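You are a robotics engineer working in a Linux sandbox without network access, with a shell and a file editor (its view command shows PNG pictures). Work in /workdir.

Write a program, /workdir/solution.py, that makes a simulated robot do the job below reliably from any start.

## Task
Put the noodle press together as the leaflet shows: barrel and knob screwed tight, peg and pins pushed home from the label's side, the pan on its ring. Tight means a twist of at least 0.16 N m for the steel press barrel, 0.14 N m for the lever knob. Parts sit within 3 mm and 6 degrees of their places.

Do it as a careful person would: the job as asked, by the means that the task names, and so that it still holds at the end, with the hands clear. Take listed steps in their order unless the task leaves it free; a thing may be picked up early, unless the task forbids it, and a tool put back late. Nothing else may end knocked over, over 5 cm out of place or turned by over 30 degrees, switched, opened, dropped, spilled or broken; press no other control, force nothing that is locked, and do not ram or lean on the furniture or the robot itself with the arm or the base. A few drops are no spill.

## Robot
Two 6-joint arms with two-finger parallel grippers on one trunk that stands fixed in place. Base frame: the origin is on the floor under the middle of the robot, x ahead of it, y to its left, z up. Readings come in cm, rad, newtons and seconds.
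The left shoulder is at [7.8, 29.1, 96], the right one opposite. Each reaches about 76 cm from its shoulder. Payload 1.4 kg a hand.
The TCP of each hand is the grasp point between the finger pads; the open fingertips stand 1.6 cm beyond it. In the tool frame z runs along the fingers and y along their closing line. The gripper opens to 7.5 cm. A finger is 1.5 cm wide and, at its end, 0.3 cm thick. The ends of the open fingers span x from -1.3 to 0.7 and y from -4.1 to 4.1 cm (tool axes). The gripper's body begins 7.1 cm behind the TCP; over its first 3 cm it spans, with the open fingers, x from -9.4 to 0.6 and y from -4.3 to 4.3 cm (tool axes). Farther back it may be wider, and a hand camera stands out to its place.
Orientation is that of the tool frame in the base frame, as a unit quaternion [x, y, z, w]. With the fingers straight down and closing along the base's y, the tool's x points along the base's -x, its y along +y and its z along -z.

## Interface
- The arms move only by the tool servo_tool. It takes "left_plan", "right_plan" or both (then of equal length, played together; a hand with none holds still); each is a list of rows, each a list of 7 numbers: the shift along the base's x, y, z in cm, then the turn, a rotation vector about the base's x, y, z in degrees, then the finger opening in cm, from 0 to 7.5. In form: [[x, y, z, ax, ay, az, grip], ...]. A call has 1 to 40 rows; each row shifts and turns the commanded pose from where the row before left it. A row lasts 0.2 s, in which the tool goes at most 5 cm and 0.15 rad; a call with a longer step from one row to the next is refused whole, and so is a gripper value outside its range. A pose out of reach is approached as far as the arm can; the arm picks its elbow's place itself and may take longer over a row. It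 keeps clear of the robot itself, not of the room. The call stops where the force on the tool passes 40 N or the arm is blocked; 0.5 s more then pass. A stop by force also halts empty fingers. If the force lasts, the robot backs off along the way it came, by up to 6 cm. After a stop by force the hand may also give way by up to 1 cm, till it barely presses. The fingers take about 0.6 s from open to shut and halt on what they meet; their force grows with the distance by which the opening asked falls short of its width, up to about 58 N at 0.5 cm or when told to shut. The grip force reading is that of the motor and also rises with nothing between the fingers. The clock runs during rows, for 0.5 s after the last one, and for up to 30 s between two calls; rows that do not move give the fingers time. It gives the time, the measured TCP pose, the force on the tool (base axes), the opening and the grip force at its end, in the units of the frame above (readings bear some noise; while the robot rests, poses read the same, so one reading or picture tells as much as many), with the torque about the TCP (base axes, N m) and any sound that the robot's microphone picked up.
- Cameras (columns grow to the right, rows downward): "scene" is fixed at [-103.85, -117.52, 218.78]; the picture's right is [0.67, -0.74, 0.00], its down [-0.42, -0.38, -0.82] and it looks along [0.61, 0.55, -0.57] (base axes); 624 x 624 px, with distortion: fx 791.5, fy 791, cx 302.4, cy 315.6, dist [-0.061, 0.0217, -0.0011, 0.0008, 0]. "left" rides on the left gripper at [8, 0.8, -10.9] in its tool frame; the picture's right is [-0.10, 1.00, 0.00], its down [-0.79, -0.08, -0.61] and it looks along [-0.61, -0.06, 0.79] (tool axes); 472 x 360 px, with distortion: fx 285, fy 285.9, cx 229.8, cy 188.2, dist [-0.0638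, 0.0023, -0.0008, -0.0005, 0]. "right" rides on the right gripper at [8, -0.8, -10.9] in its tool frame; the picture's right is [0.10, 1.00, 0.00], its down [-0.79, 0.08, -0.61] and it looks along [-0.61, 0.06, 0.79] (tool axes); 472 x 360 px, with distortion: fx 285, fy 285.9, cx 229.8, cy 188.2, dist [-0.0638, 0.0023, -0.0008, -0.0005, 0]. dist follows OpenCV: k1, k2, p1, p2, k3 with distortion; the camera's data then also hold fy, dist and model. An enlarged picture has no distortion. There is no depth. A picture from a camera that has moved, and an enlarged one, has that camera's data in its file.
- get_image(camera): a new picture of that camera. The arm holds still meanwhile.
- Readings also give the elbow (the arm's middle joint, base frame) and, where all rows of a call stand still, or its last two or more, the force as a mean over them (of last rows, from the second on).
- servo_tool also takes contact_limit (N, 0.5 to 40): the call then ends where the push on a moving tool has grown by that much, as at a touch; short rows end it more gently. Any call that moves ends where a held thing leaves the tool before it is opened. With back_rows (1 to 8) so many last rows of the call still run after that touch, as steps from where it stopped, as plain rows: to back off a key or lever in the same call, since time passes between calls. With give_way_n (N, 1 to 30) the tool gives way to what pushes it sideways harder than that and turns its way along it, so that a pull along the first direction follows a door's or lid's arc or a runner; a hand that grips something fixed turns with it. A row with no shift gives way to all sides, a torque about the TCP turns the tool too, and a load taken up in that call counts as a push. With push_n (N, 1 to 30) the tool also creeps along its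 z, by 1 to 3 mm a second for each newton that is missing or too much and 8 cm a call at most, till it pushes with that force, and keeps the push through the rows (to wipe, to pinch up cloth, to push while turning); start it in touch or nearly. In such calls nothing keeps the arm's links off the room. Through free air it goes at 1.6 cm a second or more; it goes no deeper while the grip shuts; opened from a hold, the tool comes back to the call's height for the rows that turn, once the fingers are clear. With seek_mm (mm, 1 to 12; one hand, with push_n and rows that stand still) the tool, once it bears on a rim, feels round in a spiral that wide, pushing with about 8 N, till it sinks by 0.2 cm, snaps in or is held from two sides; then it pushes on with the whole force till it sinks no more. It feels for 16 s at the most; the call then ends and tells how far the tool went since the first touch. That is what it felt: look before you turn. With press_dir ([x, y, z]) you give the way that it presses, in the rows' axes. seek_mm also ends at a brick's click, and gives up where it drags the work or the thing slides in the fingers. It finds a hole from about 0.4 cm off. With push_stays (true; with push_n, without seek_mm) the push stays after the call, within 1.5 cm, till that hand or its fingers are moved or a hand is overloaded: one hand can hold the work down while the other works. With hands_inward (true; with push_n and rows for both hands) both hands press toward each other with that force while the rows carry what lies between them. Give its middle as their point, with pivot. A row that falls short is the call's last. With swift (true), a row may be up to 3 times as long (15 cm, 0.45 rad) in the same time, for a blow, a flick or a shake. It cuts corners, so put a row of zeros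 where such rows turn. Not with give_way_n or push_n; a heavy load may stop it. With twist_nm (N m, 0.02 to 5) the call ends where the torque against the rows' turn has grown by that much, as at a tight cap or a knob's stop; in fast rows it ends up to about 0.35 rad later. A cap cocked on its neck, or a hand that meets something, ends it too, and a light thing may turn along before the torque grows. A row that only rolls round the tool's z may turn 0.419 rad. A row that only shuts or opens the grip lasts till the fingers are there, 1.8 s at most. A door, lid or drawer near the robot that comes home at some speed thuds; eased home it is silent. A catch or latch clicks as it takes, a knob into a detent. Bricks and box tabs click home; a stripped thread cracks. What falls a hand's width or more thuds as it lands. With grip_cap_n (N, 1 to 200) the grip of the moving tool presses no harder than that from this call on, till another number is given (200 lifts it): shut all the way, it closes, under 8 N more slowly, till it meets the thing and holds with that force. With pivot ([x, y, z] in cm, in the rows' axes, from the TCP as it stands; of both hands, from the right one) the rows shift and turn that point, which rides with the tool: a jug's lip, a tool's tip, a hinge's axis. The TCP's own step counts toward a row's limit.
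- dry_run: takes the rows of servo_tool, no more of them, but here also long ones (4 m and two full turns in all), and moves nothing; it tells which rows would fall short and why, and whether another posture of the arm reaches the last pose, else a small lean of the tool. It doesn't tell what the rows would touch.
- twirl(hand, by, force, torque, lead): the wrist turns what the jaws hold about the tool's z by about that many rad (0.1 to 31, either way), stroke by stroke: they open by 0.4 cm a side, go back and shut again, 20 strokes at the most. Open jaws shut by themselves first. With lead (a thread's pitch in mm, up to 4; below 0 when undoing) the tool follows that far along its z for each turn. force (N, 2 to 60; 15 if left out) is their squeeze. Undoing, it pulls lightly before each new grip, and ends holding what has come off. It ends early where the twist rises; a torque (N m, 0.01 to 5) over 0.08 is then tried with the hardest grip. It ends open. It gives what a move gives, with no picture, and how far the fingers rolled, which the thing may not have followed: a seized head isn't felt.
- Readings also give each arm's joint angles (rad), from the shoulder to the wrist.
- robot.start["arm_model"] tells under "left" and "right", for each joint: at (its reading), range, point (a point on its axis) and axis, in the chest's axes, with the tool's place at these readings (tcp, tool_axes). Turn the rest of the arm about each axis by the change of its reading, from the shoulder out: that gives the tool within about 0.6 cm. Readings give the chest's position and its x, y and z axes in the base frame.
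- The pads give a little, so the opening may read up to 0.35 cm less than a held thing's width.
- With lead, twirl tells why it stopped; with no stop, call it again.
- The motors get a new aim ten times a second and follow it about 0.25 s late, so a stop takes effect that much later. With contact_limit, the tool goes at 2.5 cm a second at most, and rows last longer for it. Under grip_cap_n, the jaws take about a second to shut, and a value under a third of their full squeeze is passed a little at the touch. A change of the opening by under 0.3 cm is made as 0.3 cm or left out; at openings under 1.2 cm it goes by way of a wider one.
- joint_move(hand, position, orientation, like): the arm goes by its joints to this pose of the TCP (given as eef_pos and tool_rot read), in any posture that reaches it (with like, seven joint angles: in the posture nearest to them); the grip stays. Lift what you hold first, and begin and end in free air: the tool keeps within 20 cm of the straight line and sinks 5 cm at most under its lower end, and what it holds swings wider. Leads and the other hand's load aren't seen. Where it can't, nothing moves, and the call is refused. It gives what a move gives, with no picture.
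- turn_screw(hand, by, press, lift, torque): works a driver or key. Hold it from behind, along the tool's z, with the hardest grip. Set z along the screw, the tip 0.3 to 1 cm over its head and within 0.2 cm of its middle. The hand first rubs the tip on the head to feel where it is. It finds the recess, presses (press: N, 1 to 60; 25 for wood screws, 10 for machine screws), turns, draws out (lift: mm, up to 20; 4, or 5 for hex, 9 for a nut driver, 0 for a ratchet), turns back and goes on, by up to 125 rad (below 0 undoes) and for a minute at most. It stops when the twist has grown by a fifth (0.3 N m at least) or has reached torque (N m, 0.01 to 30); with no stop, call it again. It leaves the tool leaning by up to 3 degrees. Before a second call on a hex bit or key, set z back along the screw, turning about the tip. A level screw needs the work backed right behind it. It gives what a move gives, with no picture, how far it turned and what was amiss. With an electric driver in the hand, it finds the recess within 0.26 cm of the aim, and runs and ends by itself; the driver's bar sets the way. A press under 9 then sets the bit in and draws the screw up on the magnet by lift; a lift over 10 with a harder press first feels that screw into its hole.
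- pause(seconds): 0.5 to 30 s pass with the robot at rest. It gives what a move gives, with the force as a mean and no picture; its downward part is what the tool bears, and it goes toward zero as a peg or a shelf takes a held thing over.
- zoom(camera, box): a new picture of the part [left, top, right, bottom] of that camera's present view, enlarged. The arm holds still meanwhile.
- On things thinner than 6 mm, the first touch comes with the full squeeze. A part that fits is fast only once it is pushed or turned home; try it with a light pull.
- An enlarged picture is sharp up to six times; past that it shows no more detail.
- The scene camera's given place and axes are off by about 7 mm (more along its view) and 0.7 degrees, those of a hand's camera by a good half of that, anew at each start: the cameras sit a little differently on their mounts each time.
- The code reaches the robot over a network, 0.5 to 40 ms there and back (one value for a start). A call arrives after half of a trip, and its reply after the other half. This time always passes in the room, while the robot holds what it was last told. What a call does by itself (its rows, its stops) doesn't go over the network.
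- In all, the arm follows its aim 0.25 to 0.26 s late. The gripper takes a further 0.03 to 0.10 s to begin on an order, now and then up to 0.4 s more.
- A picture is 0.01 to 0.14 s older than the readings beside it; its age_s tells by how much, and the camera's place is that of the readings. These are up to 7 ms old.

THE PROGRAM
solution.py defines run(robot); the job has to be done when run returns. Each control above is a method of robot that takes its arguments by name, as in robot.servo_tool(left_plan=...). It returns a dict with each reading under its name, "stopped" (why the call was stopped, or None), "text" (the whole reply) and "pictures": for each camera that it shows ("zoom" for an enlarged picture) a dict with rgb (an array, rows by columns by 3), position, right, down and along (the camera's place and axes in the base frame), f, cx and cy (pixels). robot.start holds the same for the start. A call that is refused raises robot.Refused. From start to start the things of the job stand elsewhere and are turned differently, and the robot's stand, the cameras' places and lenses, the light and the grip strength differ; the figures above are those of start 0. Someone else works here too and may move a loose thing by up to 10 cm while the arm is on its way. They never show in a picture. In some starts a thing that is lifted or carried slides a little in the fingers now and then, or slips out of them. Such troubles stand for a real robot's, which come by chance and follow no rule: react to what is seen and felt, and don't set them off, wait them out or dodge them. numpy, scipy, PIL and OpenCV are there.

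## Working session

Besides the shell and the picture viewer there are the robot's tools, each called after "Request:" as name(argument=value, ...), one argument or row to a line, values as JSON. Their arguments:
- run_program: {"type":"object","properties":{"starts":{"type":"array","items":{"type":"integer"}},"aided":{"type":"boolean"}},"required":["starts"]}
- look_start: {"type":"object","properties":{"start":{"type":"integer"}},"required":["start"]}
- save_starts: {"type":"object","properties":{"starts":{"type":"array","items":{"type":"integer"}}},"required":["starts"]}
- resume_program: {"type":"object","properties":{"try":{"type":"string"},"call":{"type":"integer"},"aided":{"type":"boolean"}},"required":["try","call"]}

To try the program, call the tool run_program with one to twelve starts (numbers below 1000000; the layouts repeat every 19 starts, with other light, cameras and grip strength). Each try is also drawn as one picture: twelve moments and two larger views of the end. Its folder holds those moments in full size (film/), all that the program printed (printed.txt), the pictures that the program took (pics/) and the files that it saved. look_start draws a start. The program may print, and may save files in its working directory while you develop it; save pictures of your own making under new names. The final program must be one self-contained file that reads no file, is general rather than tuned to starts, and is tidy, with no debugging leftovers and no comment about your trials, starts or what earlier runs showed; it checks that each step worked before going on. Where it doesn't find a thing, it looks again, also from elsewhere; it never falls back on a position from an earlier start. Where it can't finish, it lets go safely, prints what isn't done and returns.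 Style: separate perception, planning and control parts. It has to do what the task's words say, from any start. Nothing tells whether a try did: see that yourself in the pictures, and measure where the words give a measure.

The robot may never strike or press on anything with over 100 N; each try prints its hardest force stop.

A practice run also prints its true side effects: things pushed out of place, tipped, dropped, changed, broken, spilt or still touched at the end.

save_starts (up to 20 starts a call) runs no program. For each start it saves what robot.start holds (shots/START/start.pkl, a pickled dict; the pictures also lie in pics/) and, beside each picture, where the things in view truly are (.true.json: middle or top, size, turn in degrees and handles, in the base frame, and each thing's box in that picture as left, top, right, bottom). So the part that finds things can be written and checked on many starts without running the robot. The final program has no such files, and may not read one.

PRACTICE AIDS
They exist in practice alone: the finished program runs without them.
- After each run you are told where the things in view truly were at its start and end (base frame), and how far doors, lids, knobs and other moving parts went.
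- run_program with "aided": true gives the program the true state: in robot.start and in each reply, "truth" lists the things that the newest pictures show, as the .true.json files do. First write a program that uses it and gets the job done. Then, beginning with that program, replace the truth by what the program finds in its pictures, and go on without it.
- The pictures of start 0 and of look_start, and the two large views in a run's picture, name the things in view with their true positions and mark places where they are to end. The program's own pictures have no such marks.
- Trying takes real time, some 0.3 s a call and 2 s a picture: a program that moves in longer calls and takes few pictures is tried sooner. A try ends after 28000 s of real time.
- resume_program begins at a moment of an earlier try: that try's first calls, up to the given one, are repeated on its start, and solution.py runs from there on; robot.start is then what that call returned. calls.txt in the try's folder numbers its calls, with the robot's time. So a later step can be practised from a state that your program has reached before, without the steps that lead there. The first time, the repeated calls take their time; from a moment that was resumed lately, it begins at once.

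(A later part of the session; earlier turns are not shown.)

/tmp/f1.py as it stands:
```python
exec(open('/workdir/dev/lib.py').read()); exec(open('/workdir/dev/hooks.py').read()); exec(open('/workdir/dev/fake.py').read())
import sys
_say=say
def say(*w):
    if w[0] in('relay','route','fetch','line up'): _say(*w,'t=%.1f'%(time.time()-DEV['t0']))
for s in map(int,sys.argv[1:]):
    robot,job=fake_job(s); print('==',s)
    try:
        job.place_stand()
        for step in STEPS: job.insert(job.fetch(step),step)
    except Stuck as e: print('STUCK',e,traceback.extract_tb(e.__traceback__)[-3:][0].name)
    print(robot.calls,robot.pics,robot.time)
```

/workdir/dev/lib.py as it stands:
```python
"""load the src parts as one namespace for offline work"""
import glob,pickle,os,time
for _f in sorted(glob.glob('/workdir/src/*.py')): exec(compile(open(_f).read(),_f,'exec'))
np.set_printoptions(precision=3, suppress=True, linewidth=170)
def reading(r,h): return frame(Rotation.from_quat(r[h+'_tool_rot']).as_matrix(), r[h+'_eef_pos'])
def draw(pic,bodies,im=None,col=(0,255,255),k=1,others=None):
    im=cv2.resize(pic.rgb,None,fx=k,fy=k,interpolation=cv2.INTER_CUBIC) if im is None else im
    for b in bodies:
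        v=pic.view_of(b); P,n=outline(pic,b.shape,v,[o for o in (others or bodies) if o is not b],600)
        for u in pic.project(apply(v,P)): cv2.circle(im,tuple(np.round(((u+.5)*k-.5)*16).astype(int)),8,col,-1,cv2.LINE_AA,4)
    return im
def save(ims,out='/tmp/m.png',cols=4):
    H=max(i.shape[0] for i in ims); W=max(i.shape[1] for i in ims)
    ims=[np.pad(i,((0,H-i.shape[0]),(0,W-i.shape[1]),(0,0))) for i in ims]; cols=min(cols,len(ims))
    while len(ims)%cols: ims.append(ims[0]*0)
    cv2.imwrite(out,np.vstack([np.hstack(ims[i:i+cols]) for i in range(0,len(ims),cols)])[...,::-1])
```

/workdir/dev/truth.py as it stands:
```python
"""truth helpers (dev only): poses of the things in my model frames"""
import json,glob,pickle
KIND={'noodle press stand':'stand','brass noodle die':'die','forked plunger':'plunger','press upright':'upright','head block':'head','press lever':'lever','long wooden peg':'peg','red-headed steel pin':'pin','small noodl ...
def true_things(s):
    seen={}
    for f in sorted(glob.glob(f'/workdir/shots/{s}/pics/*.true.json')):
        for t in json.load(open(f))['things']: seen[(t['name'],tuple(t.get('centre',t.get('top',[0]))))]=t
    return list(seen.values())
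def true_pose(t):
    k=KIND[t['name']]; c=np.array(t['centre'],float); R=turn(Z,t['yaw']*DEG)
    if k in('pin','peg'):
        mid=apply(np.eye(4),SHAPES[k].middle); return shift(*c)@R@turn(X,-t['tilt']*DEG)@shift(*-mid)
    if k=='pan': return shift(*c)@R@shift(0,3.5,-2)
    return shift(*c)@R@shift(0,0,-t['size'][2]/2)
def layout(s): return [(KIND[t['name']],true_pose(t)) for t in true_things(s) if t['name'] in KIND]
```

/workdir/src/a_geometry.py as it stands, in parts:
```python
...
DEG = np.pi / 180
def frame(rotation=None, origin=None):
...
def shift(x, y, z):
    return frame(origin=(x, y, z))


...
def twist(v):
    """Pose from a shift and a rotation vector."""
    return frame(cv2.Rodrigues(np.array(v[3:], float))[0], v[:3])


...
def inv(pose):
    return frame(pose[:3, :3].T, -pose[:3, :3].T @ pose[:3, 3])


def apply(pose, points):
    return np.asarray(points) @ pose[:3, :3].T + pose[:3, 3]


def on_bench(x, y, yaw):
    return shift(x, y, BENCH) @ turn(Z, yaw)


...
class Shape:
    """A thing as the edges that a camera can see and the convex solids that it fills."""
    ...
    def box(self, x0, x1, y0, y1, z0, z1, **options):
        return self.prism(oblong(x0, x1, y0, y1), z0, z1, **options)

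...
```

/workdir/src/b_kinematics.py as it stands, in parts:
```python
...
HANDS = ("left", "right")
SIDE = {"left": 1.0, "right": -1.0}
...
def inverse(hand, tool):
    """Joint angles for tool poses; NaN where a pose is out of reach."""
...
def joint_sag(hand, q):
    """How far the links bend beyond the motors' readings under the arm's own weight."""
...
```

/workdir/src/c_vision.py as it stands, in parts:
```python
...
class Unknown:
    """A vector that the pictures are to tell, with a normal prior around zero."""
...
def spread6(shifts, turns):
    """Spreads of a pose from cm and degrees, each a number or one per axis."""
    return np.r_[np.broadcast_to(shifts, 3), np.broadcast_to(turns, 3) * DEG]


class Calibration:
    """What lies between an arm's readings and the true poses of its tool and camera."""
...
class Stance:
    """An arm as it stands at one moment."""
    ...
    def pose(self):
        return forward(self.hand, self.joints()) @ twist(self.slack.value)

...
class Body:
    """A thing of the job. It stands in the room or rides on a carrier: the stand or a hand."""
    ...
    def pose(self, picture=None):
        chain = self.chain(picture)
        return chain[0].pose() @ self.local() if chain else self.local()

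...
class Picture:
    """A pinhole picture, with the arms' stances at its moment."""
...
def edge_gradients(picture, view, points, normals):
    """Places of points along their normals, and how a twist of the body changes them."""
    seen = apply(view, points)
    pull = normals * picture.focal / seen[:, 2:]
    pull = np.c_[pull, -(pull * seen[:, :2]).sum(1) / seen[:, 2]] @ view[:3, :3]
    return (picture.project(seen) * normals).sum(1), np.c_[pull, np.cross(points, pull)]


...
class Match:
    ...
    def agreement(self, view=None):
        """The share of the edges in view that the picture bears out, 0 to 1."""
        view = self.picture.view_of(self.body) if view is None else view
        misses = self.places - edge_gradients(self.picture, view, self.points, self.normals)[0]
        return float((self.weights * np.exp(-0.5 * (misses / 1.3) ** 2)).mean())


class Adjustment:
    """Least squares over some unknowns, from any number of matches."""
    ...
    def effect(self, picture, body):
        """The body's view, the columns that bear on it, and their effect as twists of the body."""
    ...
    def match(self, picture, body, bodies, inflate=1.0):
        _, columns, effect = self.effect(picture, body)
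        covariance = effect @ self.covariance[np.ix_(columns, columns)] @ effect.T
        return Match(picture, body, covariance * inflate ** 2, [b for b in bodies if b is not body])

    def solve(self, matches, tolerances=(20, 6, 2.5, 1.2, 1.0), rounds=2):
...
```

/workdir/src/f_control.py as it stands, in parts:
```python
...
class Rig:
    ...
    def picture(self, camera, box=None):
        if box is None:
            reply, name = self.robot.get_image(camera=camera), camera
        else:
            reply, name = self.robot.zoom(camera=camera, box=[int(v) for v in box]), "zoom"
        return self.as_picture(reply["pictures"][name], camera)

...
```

View /workdir/runs/013_start0/film.png

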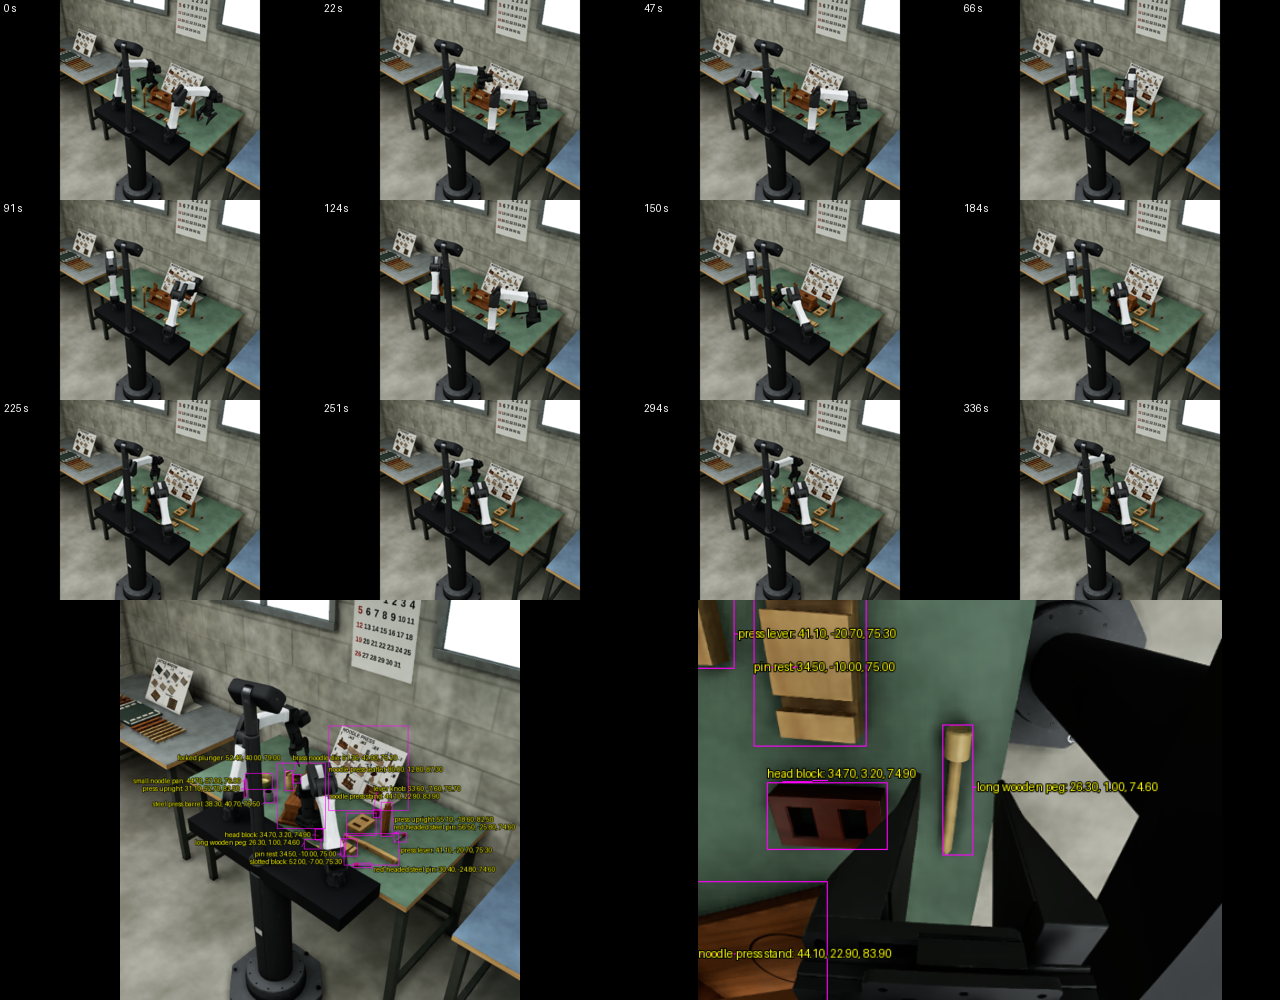

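```bash
cd /workdir && cat > /tmp/c5.py <<'E'
exec(open('/workdir/dev/lib.py').read())
B=np.array([.006,.019,.017,.015,.016,.013]); SETS={}
for s in (17,2,12):
    st,out=pickle.load(open(f'runs/010_start{s}/cal.pkl','rb'))
    stand=Body('stand',on_bench(st['centre'][0],st['centre'][1],st['yaw']*DEG),spread6((.05,.05,.01),(.01,.01,.4)))
    cal={h:Calibration(h) for h in HANDS}; pics=[]
    for h,cmd,r,p in out:
        T=reading(r,h); q=inverse(h,T); sn=Stance(cal[h],q,np.clip((inverse(h,cmd)-q)/B*2,-1,1),7.5); sn.read=q; sn.strain=np.clip((inverse(h,cmd)-q)/B*2,-1,1)
        pics.append(Picture(p,h,{h:sn},cal[h].mount,T))
    A=Adjustment([stand.error]+[u for p in pics for u in p.unknowns]); M=[]
    for p in pics[0:30:3]+pics[30::3]:
        m=A.match(p,stand,[],1.5)
        if m.quality>.55: M.append(m); A.solve(M,rounds=1)
    for _ in range(2): M=[A.match(p,stand,[],3) for p in pics]; A.solve(M)
    print(s,np.mean([m.agreement() for m in M]).round(3),np.min([m.agreement() for m in M]).round(3))
    for h in HANDS: print(h,cal[h].offsets.value/DEG,cal[h].mount.value[:3],cal[h].mount.value[3:]/DEG)
    print('slack rms',np.sqrt(np.mean([p.stance.slack.value**2 for p in pics],0))/[1,1,1,DEG,DEG,DEG])
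    stand.error.spread=spread6((3,3,.01),(.01,.01,4)); A=Adjustment([stand.error]+[u for p in pics for u in p.unknowns]); A.solve(M); A.solve(M)
    print('free',stand.error.value[[0,1,5]],'sd',np.sqrt(np.diag(A.covariance))[[0,1,5]],np.mean([m.agreement() for m in M]).round(3))
    for h in HANDS: print(h,cal[h].offsets.value/DEG,cal[h].mount.value[:3],cal[h].mount.value[3:]/DEG)
    print('slack rms',np.sqrt(np.mean([p.stance.slack.value**2 for p in pics],0))/[1,1,1,DEG,DEG,DEG])
    SETS[s]=(st,[dict(hand=m.picture.camera,q=m.picture.stance.read,strain=m.picture.stance.strain,given=m.picture.given,focal=m.picture.focal,centre=m.picture.centre,view=m.view,points=m.points,normals=m.normals,places=m.places,weights=m.weights) for m in M],{h:(cal[h].offsets.value,cal[h].mount.value) for h in HANDS})
pickle.dump(SETS,open('/tmp/sets.pkl','wb'))
E
python3 /tmp/c5.py
```

```text
17 0.689 0.606
left [-0.495 -0.12  -0.606  1.709 -0.941 -0.401] [ 0.02   0.069 -0.011] [ 0.088 -0.05  -0.038]
right [ 0.278  0.037 -0.76   1.892  1.762 -0.367] [0.244 0.162 0.13 ] [-0.135 -0.096 -0.114]
slack rms [0.039 0.034 0.017 0.061 0.063 0.048]
free [ 0.348 -0.657 -0.006] sd [0.064 0.043 0.001] 0.689
left [-0.275 -0.34  -0.147  1.563 -0.949 -0.235] [-0.007  0.138 -0.106] [ 0.085 -0.023 -0.014]
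right [ 0.411 -0.226 -0.281  1.785  1.8   -0.226] [0.228 0.216 0.004] [-0.191 -0.089 -0.108]
slack rms [0.031 0.026 0.014 0.048 0.052 0.044]
2 0.671 0.58
left [ 0.161 -0.213 -1.036 -0.154  1.359 -3.125] [0.105 0.19  0.33 ] [-0.05  -0.08  -0.006]
right [ 1.066 -0.924  0.386 -3.032  0.893  1.508] [-0.197 -0.17   0.18 ] [-0.105  0.053  0.104]
slack rms [0.036 0.043 0.017 0.071 0.057 0.048]
free [ 1.199 -0.223  0.019] sd [0.074 0.053 0.001] 0.675
left [-0.697 -0.328 -0.755 -0.268  1.365 -3.358] [0.105 0.223 0.258] [-0.086 -0.076 -0.   ]
right [ 1.492 -0.317 -0.772 -2.716  0.842  1.322] [-0.181 -0.331  0.433] [-0.042  0.047  0.096]
slack rms [0.029 0.025 0.016 0.05  0.047 0.044]
12 0.696 0.615
left [-0.445 -0.158 -0.95   0.655 -0.82   1.464] [-0.36   0.394 -0.141] [0.422 0.097 0.13 ]
right [-1.265 -0.175 -0.177  1.034 -1.637  1.977] [-0.118 -0.278  0.713] [-0.211 -0.139 -0.043]
slack rms [0.038 0.028 0.016 0.042 0.057 0.03 ]
free [ 0.284  0.05  -0.01 ] sd [0.073 0.045 0.001] 0.696
left [-0.217 -0.072 -1.136  0.717 -0.813  1.491] [-0.367  0.367 -0.09 ] [0.438 0.096 0.128]
right [-1.41  -0.281  0.027  0.983 -1.636  2.016] [-0.109 -0.246  0.659] [-0.216 -0.149 -0.051]
slack rms [0.036 0.027 0.016 0.043 0.055 0.03 ]
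```

```bash
cd /workdir && cat > /tmp/c6.py <<'E'
exec(open('/workdir/dev/lib.py').read())
from scipy.optimize import least_squares
import sys
SETS=pickle.load(open('/tmp/sets.pkl','rb'))
class P: 
    project=Picture.project
def prep(ms):
    for m in ms:
        p=P(); p.focal,p.centre=m['focal'],m['centre']; v=m['view']
        for _ in range(4):
            pl,g=edge_gradients(p,v,m['points'],m['normals']); r=m['places']-pl; w=m['weights']/(1+r*r)**1.5*min(1,100/len(r)); H=g.T@(g*w[:,None]); v=v@twist(np.linalg.solve(H,g.T@(w*r)))
        m['v']=v; m['L']=np.linalg.cholesky(H).T
def chain(h,q,dl):
    # generic chain with per-joint frame errors dl (7x6)
    s=SIDE[h]; Pn=np.array([[6,30*s,96],[8,30*s,96],[8,30*s,122.4],[2,30*s,146.9],[2,30*s,154.3],[2,30*s,154.3]],float); Ax=np.array([[0,0,-s],[0,1,0],[0,1,0],[0,1,0],[-s,0,0],[0,1,0]],float)
    T=np.tile(np.eye(4),(len(q),1,1))
    for j in range(6):
        R=np.tile(np.eye(4),(len(q),1,1)); R[:,:3,:3]=Rotation.from_rotvec(q[:,j:j+1]*Ax[j]).as_matrix()
        T=T@shift(*Pn[j])@twist(dl[j])@R@shift(*-Pn[j])
    return T@frame(np.array([[1,0,0],[0,0,-s],[0,s,0]]),[6.4,s*13.37,154.3])
def solve(s,h,opts,show=True):
    st,ms,c0=SETS[s]; ms=[m for m in ms if m['hand']==h]; prep(ms)
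    q=np.array([m['q'] for m in ms]); sn=np.array([m['strain'] for m in ms]); sag=joint_sag(h,q); G=np.array([m['given'] for m in ms]); V=np.array([m['v'] for m in ms]); L=np.array([m['L'] for m in ms])
    spec=dict(off=np.full(6,3*DEG),mount=spread6(.5,.5),yaw=np.array([.3*DEG]),base=spread6(1,1),gain=np.full(6,.02),sag=np.full(6,1.),play=np.full(6,.2*DEG),links=np.tile(spread6(.2,.3),5),sin=np.full(12,1*DEG),scale=np.array([.02]),sin2=np.full(12,.5*DEG))
    use=['off','mount','yaw']+opts; sp=np.concatenate([spec[k] for k in use])
    def un(x):
        d={k:np.zeros(len(v)) for k,v in spec.items()}; i=0
        for k in use: d[k]=x[i:i+len(spec[k])]*spec[k]; i+=len(spec[k])
        return d
    def res(x):
        d=un(x); qq=q+d['off']+sag*(1+d['sag'])-(Calibration.PLAY+d['play'])*sn+d['gain']*(q-q.mean(0))+d['sin'][:6]*np.sin(q)+d['sin'][6:]*np.cos(q)+d['sin2'][:6]*np.sin(2*q)+d['sin2'][6:]*np.cos(2*q)
        C=chain(h,qq,np.r_[d['base'],d['links']].reshape(6,6))@G@twist(d['mount']); S=on_bench(st['centre'][0],st['centre'][1],st['yaw']*DEG+d['yaw'][0])
        W=V.copy(); W[:,:3,3]*=1+d['scale'][0]
        E=np.linalg.inv(C@W)@S; e=np.c_[E[:,:3,3],Rotation.from_matrix(E[:,:3,:3]).as_rotvec()]
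        return np.r_[(L@e[...,None]).ravel(),x]
    r=least_squares(res,np.zeros(len(sp)),loss='soft_l1',f_scale=3); d=un(r.x)
    return (r.fun**2).sum()/len(ms)/6,d
if __name__=='__main__':
  for opts in ([],['scale'],['base'],['gain'],['sag'],['play'],['links'],['sin'],['base','sag','play'],['gain','sag','play'],['sin','sag','play'],['base','links','sag','play'],['base','links','sin','sin2','sag','play','scale']):
    print(opts,np.array([solve(s,h,opts)[0] for s in SETS for h in HANDS]).round(2))
E
time python3 /tmp/c6.py
```

```text
[] [ 6.81  9.53  2.53 14.69  2.76  1.64]
['scale'] [ 6.04  7.37  2.43 14.19  2.77  1.64]
['base'] [1.43 3.18 1.36 1.62 2.06 1.22]
['gain'] [3.11 4.17 1.76 2.75 2.32 1.46]
['sag'] [3.86 5.16 1.51 3.71 2.36 1.44]
['play'] [ 5.56  7.14  2.4  12.46  2.53  1.45]
['links'] [3.04 4.7  1.37 2.93 1.67 1.12]
['sin'] [2.91 3.67 1.59 2.56 2.07 1.34]
['base', 'sag', 'play'] [0.56 1.92 0.85 0.81 1.56 0.8 ]
['gain', 'sag', 'play'] [2.3  3.25 1.27 2.05 1.98 1.24]
['sin', 'sag', 'play'] [2.15 2.72 1.22 1.96 1.76 1.14]
['base', 'links', 'sag', 'play'] [0.44 1.53 0.76 0.7  1.29 0.63]
['base', 'links', 'sin', 'sin2', 'sag', 'play', 'scale'] [0.34 1.04 0.61 0.59 0.96 0.53]
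real	0m19.759s
user	0m29.185s
sys	0m0.044s
```

```bash
cd /workdir && cat > /tmp/c7.py <<'E'
exec(open('/tmp/c6.py').read().split("if __name__")[0])
for s in SETS:
    for h in HANDS:
        c,d=solve(s,h,['base','sag','play']); print(s,h,round(c,2),'base',d['base'][:3].round(2),(d['base'][3:]/DEG).round(2),'off',(d['off']/DEG).round(1),'sag',d['sag'].round(1)[1:5],'play',((d['play']+Calibration.PLAY)/DEG).round(2))
for s in range(0,19,2):
    d=pickle.load(open(f'shots/{s}/start.pkl','rb')); print(s,d['chest position'],d['chest axes'],[np.round(j['point'],1).tolist() for j in d['arm_model']['left']['joints'][:1]] if 'joints' in d['arm_model']['left'] else '')
print(str(d['arm_model']['left'])[:600])
E
python3 /tmp/c7.py
```

```text
17 left 0.56 base [ 0.54 -0.18 -0.11] [ 0.24 -0.77  0.06] off [-0.6  0.4 -0.5  1.8 -1.  -0.1] sag [-0.5  0.5 -0.5  0.4] play [0.18 0.09 0.04 0.07 0.11 0.1 ]
17 right 1.92 base [ 1.14  0.   -0.38] [ 0.04 -0.67  0.08] off [ 0.7 -0.2  1.1  2.   1.7 -0. ] sag [ 0.3 -2.5 -0.   0.2] play [0.12 0.08 0.02 0.02 0.05 0.19]
2 left 0.85 base [-0.26 -0.44  0.08] [-0.07 -0.97 -0.01] off [ 0.1  0.7  0.1 -0.8  1.3 -3.4] sag [-0.2 -0.6 -0.5  0.2] play [0.16 0.04 0.02 0.02 0.06 0.06]
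2 right 0.81 base [-1.13 -0.24  0.18] [-0.07 -0.84  0.05] off [ 0.4  0.1 -0.4 -3.1  0.6  1.7] sag [ 0.3  0.5 -0.5  0.3] play [0.17 0.06 0.01 0.02 0.09 0.01]
12 left 1.56 base [ 0.11  0.08 -0.48] [ 0.27 -0.3   0.04] off [-0.3 -0.3 -0.5  1.1 -0.9  2. ] sag [ 0.  -1.4 -0.3 -0.2] play [ 0.11  0.05  0.02  0.02 -0.    0.02]
12 right 0.8 base [ 0.57 -0.4  -0.23] [-0.01 -0.55 -0.05] off [-0.5  0.3 -0.   1.4 -1.7  2.5] sag [-0.3 -0.6 -0.5 -0.1] play [0.18 0.07 0.02 0.03 0.1  0.07]
0 [-0.01, -0.01, 96.02] [[1.0, -0.0002, 0.0], [0.0002, 1.0, 0.0], [0.0, 0.0, 1.0]] 
2 [0.01, 0.0, 96.01] [[1.0, 0.0, 0.0], [0.0, 1.0, 0.0], [0.0, 0.0, 1.0]] 
4 [0.01, -0.02, 96.0] [[1.0, -0.0002, 0.0], [0.0002, 1.0, 0.0], [0.0, 0.0, 1.0]] 
6 [-0.0, 0.01, 96.01] [[1.0, 0.0, 0.0], [0.0, 1.0, 0.0], [0.0, 0.0, 1.0]] 
8 [-0.0, 0.02, 96.01] [[1.0, 0.0, 0.0], [0.0, 1.0, 0.0], [0.0, 0.0, 1.0]] 
10 [0.02, 0.0, 96.01] [[1.0, -0.0002, 0.0], [0.0002, 1.0, 0.0], [0.0, 0.0, 1.0]] 
12 [0.01, 0.01, 96.0] [[1.0, -0.0002, 0.0], [0.0002, 1.0, 0.0], [0.0, 0.0, 1.0]] 
14 [0.01, -0.01, 96.01] [[1.0, 0.0, 0.0], [0.0, 1.0, 0.0], [0.0, 0.0, 1.0]] 
16 [-0.01, 0.01, 96.0] [[1.0, -0.0002, 0.0], [0.0002, 1.0, 0.0], [0.0, 0.0, 1.0]] 
18 [0.0, 0.0, 95.98] [[1.0, -0.0002, 0.0], [0.0002, 1.0, 0.0], [0.0, 0.0, 1.0]] 
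{'at': [0.525, 0.24417, 0.0, 1.45019, 1.44426, 1.568, 0.51435], 'range': [[-2.58309, 3.01942], [-1.53589, 2.05949], [0.0, 0.0], [0.03491, 3.05433], [-1.53589, 1.53589], [0.03491, 3.10669], [-2.05949, 2.05949]], 'point': [[6.0, 30.0, -4.09], [7.73, 29.0, 0.0], [7.73, 29.0, 0.0], [13.25, 25.8, 25.62], [34.93, 13.24, 28.55], [38.37, 11.25, 21.16], [34.95, 13.22, 17.62]], 'axis': [[0.0, 0.0, -1.0], [0.5012, 0.8653, 0.0], [0.0, 0.0, 0.0], [0.5012, 0.8653, 0.0], [0.5012, 0.8653, 0.0], [0.8653, -0.5012, 0.003], [-0.0012, 0.004, 1.0]], 'slides': [False, False, False, False, False, False, False], 'tcp'
```

```bash
cd /workdir
python3 - <<'E'
exec(open('/workdir/dev/lib.py').read())
fs=['fit_0037_upright','fit_0046_upright','fit_0064_lever','fit_0072_peg','fit_0081_peg','fit_0106_stand']
save([cv2.imread(f'runs/013_start0/{f}.jpg')[...,::-1] for f in fs],cols=3)
E
```

```text
(no output)
```

View /tmp/m.png

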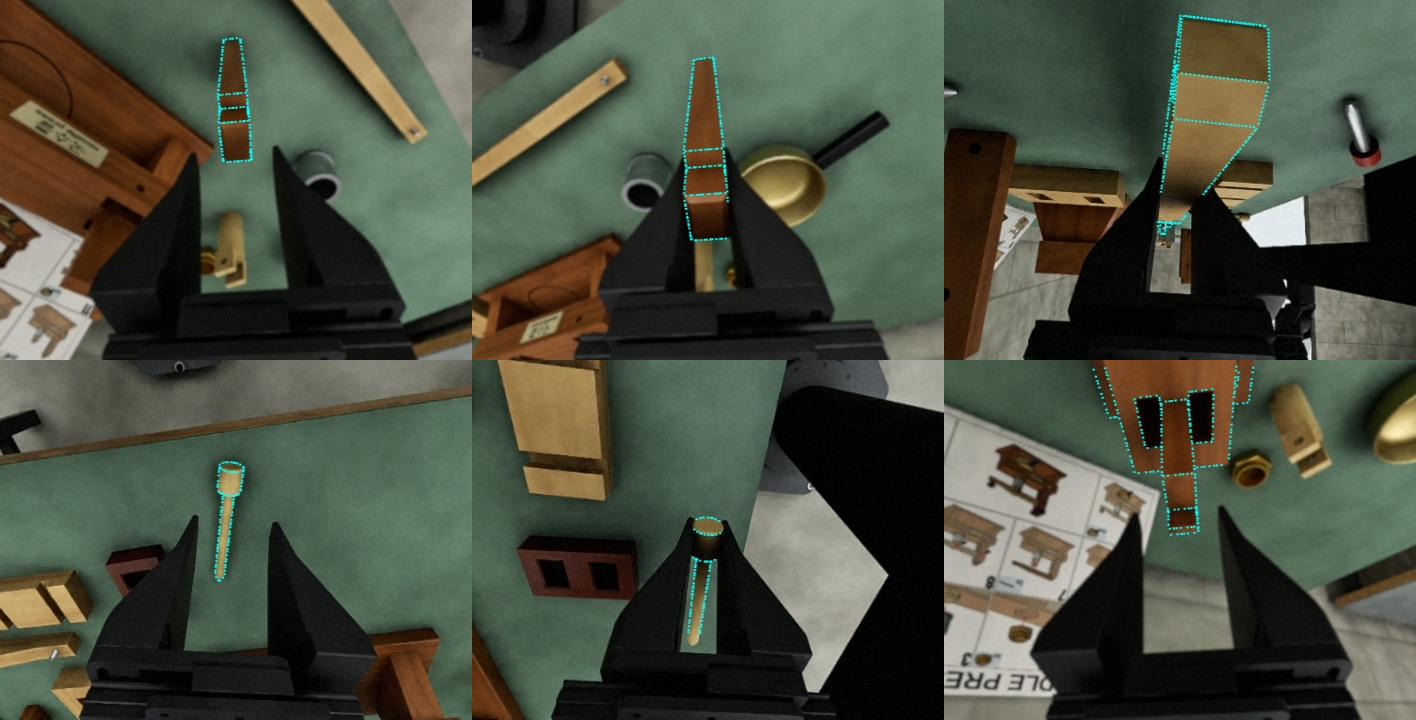

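```bash
cd /workdir && sed -n 72,78p runs/013_start0/calls.txt | cut -c1-400; cat > /tmp/t1.py <<'E'
exec(open('/workdir/dev/lib.py').read()); exec(open('/workdir/dev/hooks.py').read())
import json
for f in sorted(glob.glob('runs/013_start0/pics/*.json'))[20:28]:
    d=json.load(open(f)); print(f,{k:d[k] for k in d if k in('position','along')})
# trunk outline on the scene picture
ims=[]
for s in (0,2,5,12):
    d=pickle.load(open(f'shots/{s}/start.pkl','rb')); p=Picture(d['pictures']['scene'],'scene',{},Unknown(np.ones(6))); im=cv2.convertScaleAbs(p.rgb,alpha=2.2)
    sh=Shape().box(-13,13,-41,41,86,96); P=p.project(apply(inv(p.pose()),sh.points))
    for u in P[::6]: cv2.circle(im,tuple(u.astype(int)),0,(255,255,0),-1)
    ims.append(im)
save(ims,cols=2)
E
python3 /tmp/t1.py
```

```text
72 169.6 s get_image
73 171.2 s servo_tool
74 172.5 s servo_tool
75 173.6 s servo_tool
76 174.3 s servo_tool
77 175.2 s servo_tool
78 176.2 s servo_tool
runs/013_start0/pics/060_left.json {'position': [23.32, 56.32, 102.71], 'along': [0.5647, -0.2415, -0.7891]}
runs/013_start0/pics/066_left.json {'position': [23.69, 56.51, 104.89], 'along': [0.5529, -0.2219, -0.8032]}
runs/013_start0/pics/071_right.json {'position': [29.35, 10.44, 83.11], 'along': [-0.1283, 0.9819, -0.139]}
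runs/013_start0/pics/081_right.json {'position': [41.36, -39.36, 82.22], 'along': [-0.0323, 0.9764, -0.2136]}
runs/013_start0/pics/088_right.json {'position': [41.68, -42.82, 84.5], 'along': [-0.038, 0.9706, -0.238]}
runs/013_start0/pics/091_right.json {'position': [18.16, 13.32, 92.85], 'along': [0.588, -0.012, -0.8087]}
runs/013_start0/pics/101_right.json {'position': [25.66, -9.23, 90.37], 'along': [-0.0343, 0.6106, -0.7912]}
runs/013_start0/pics/109_right.json {'position': [25.63, -9.11, 92.09], 'along': [-0.0329, 0.6087, -0.7927]}
```

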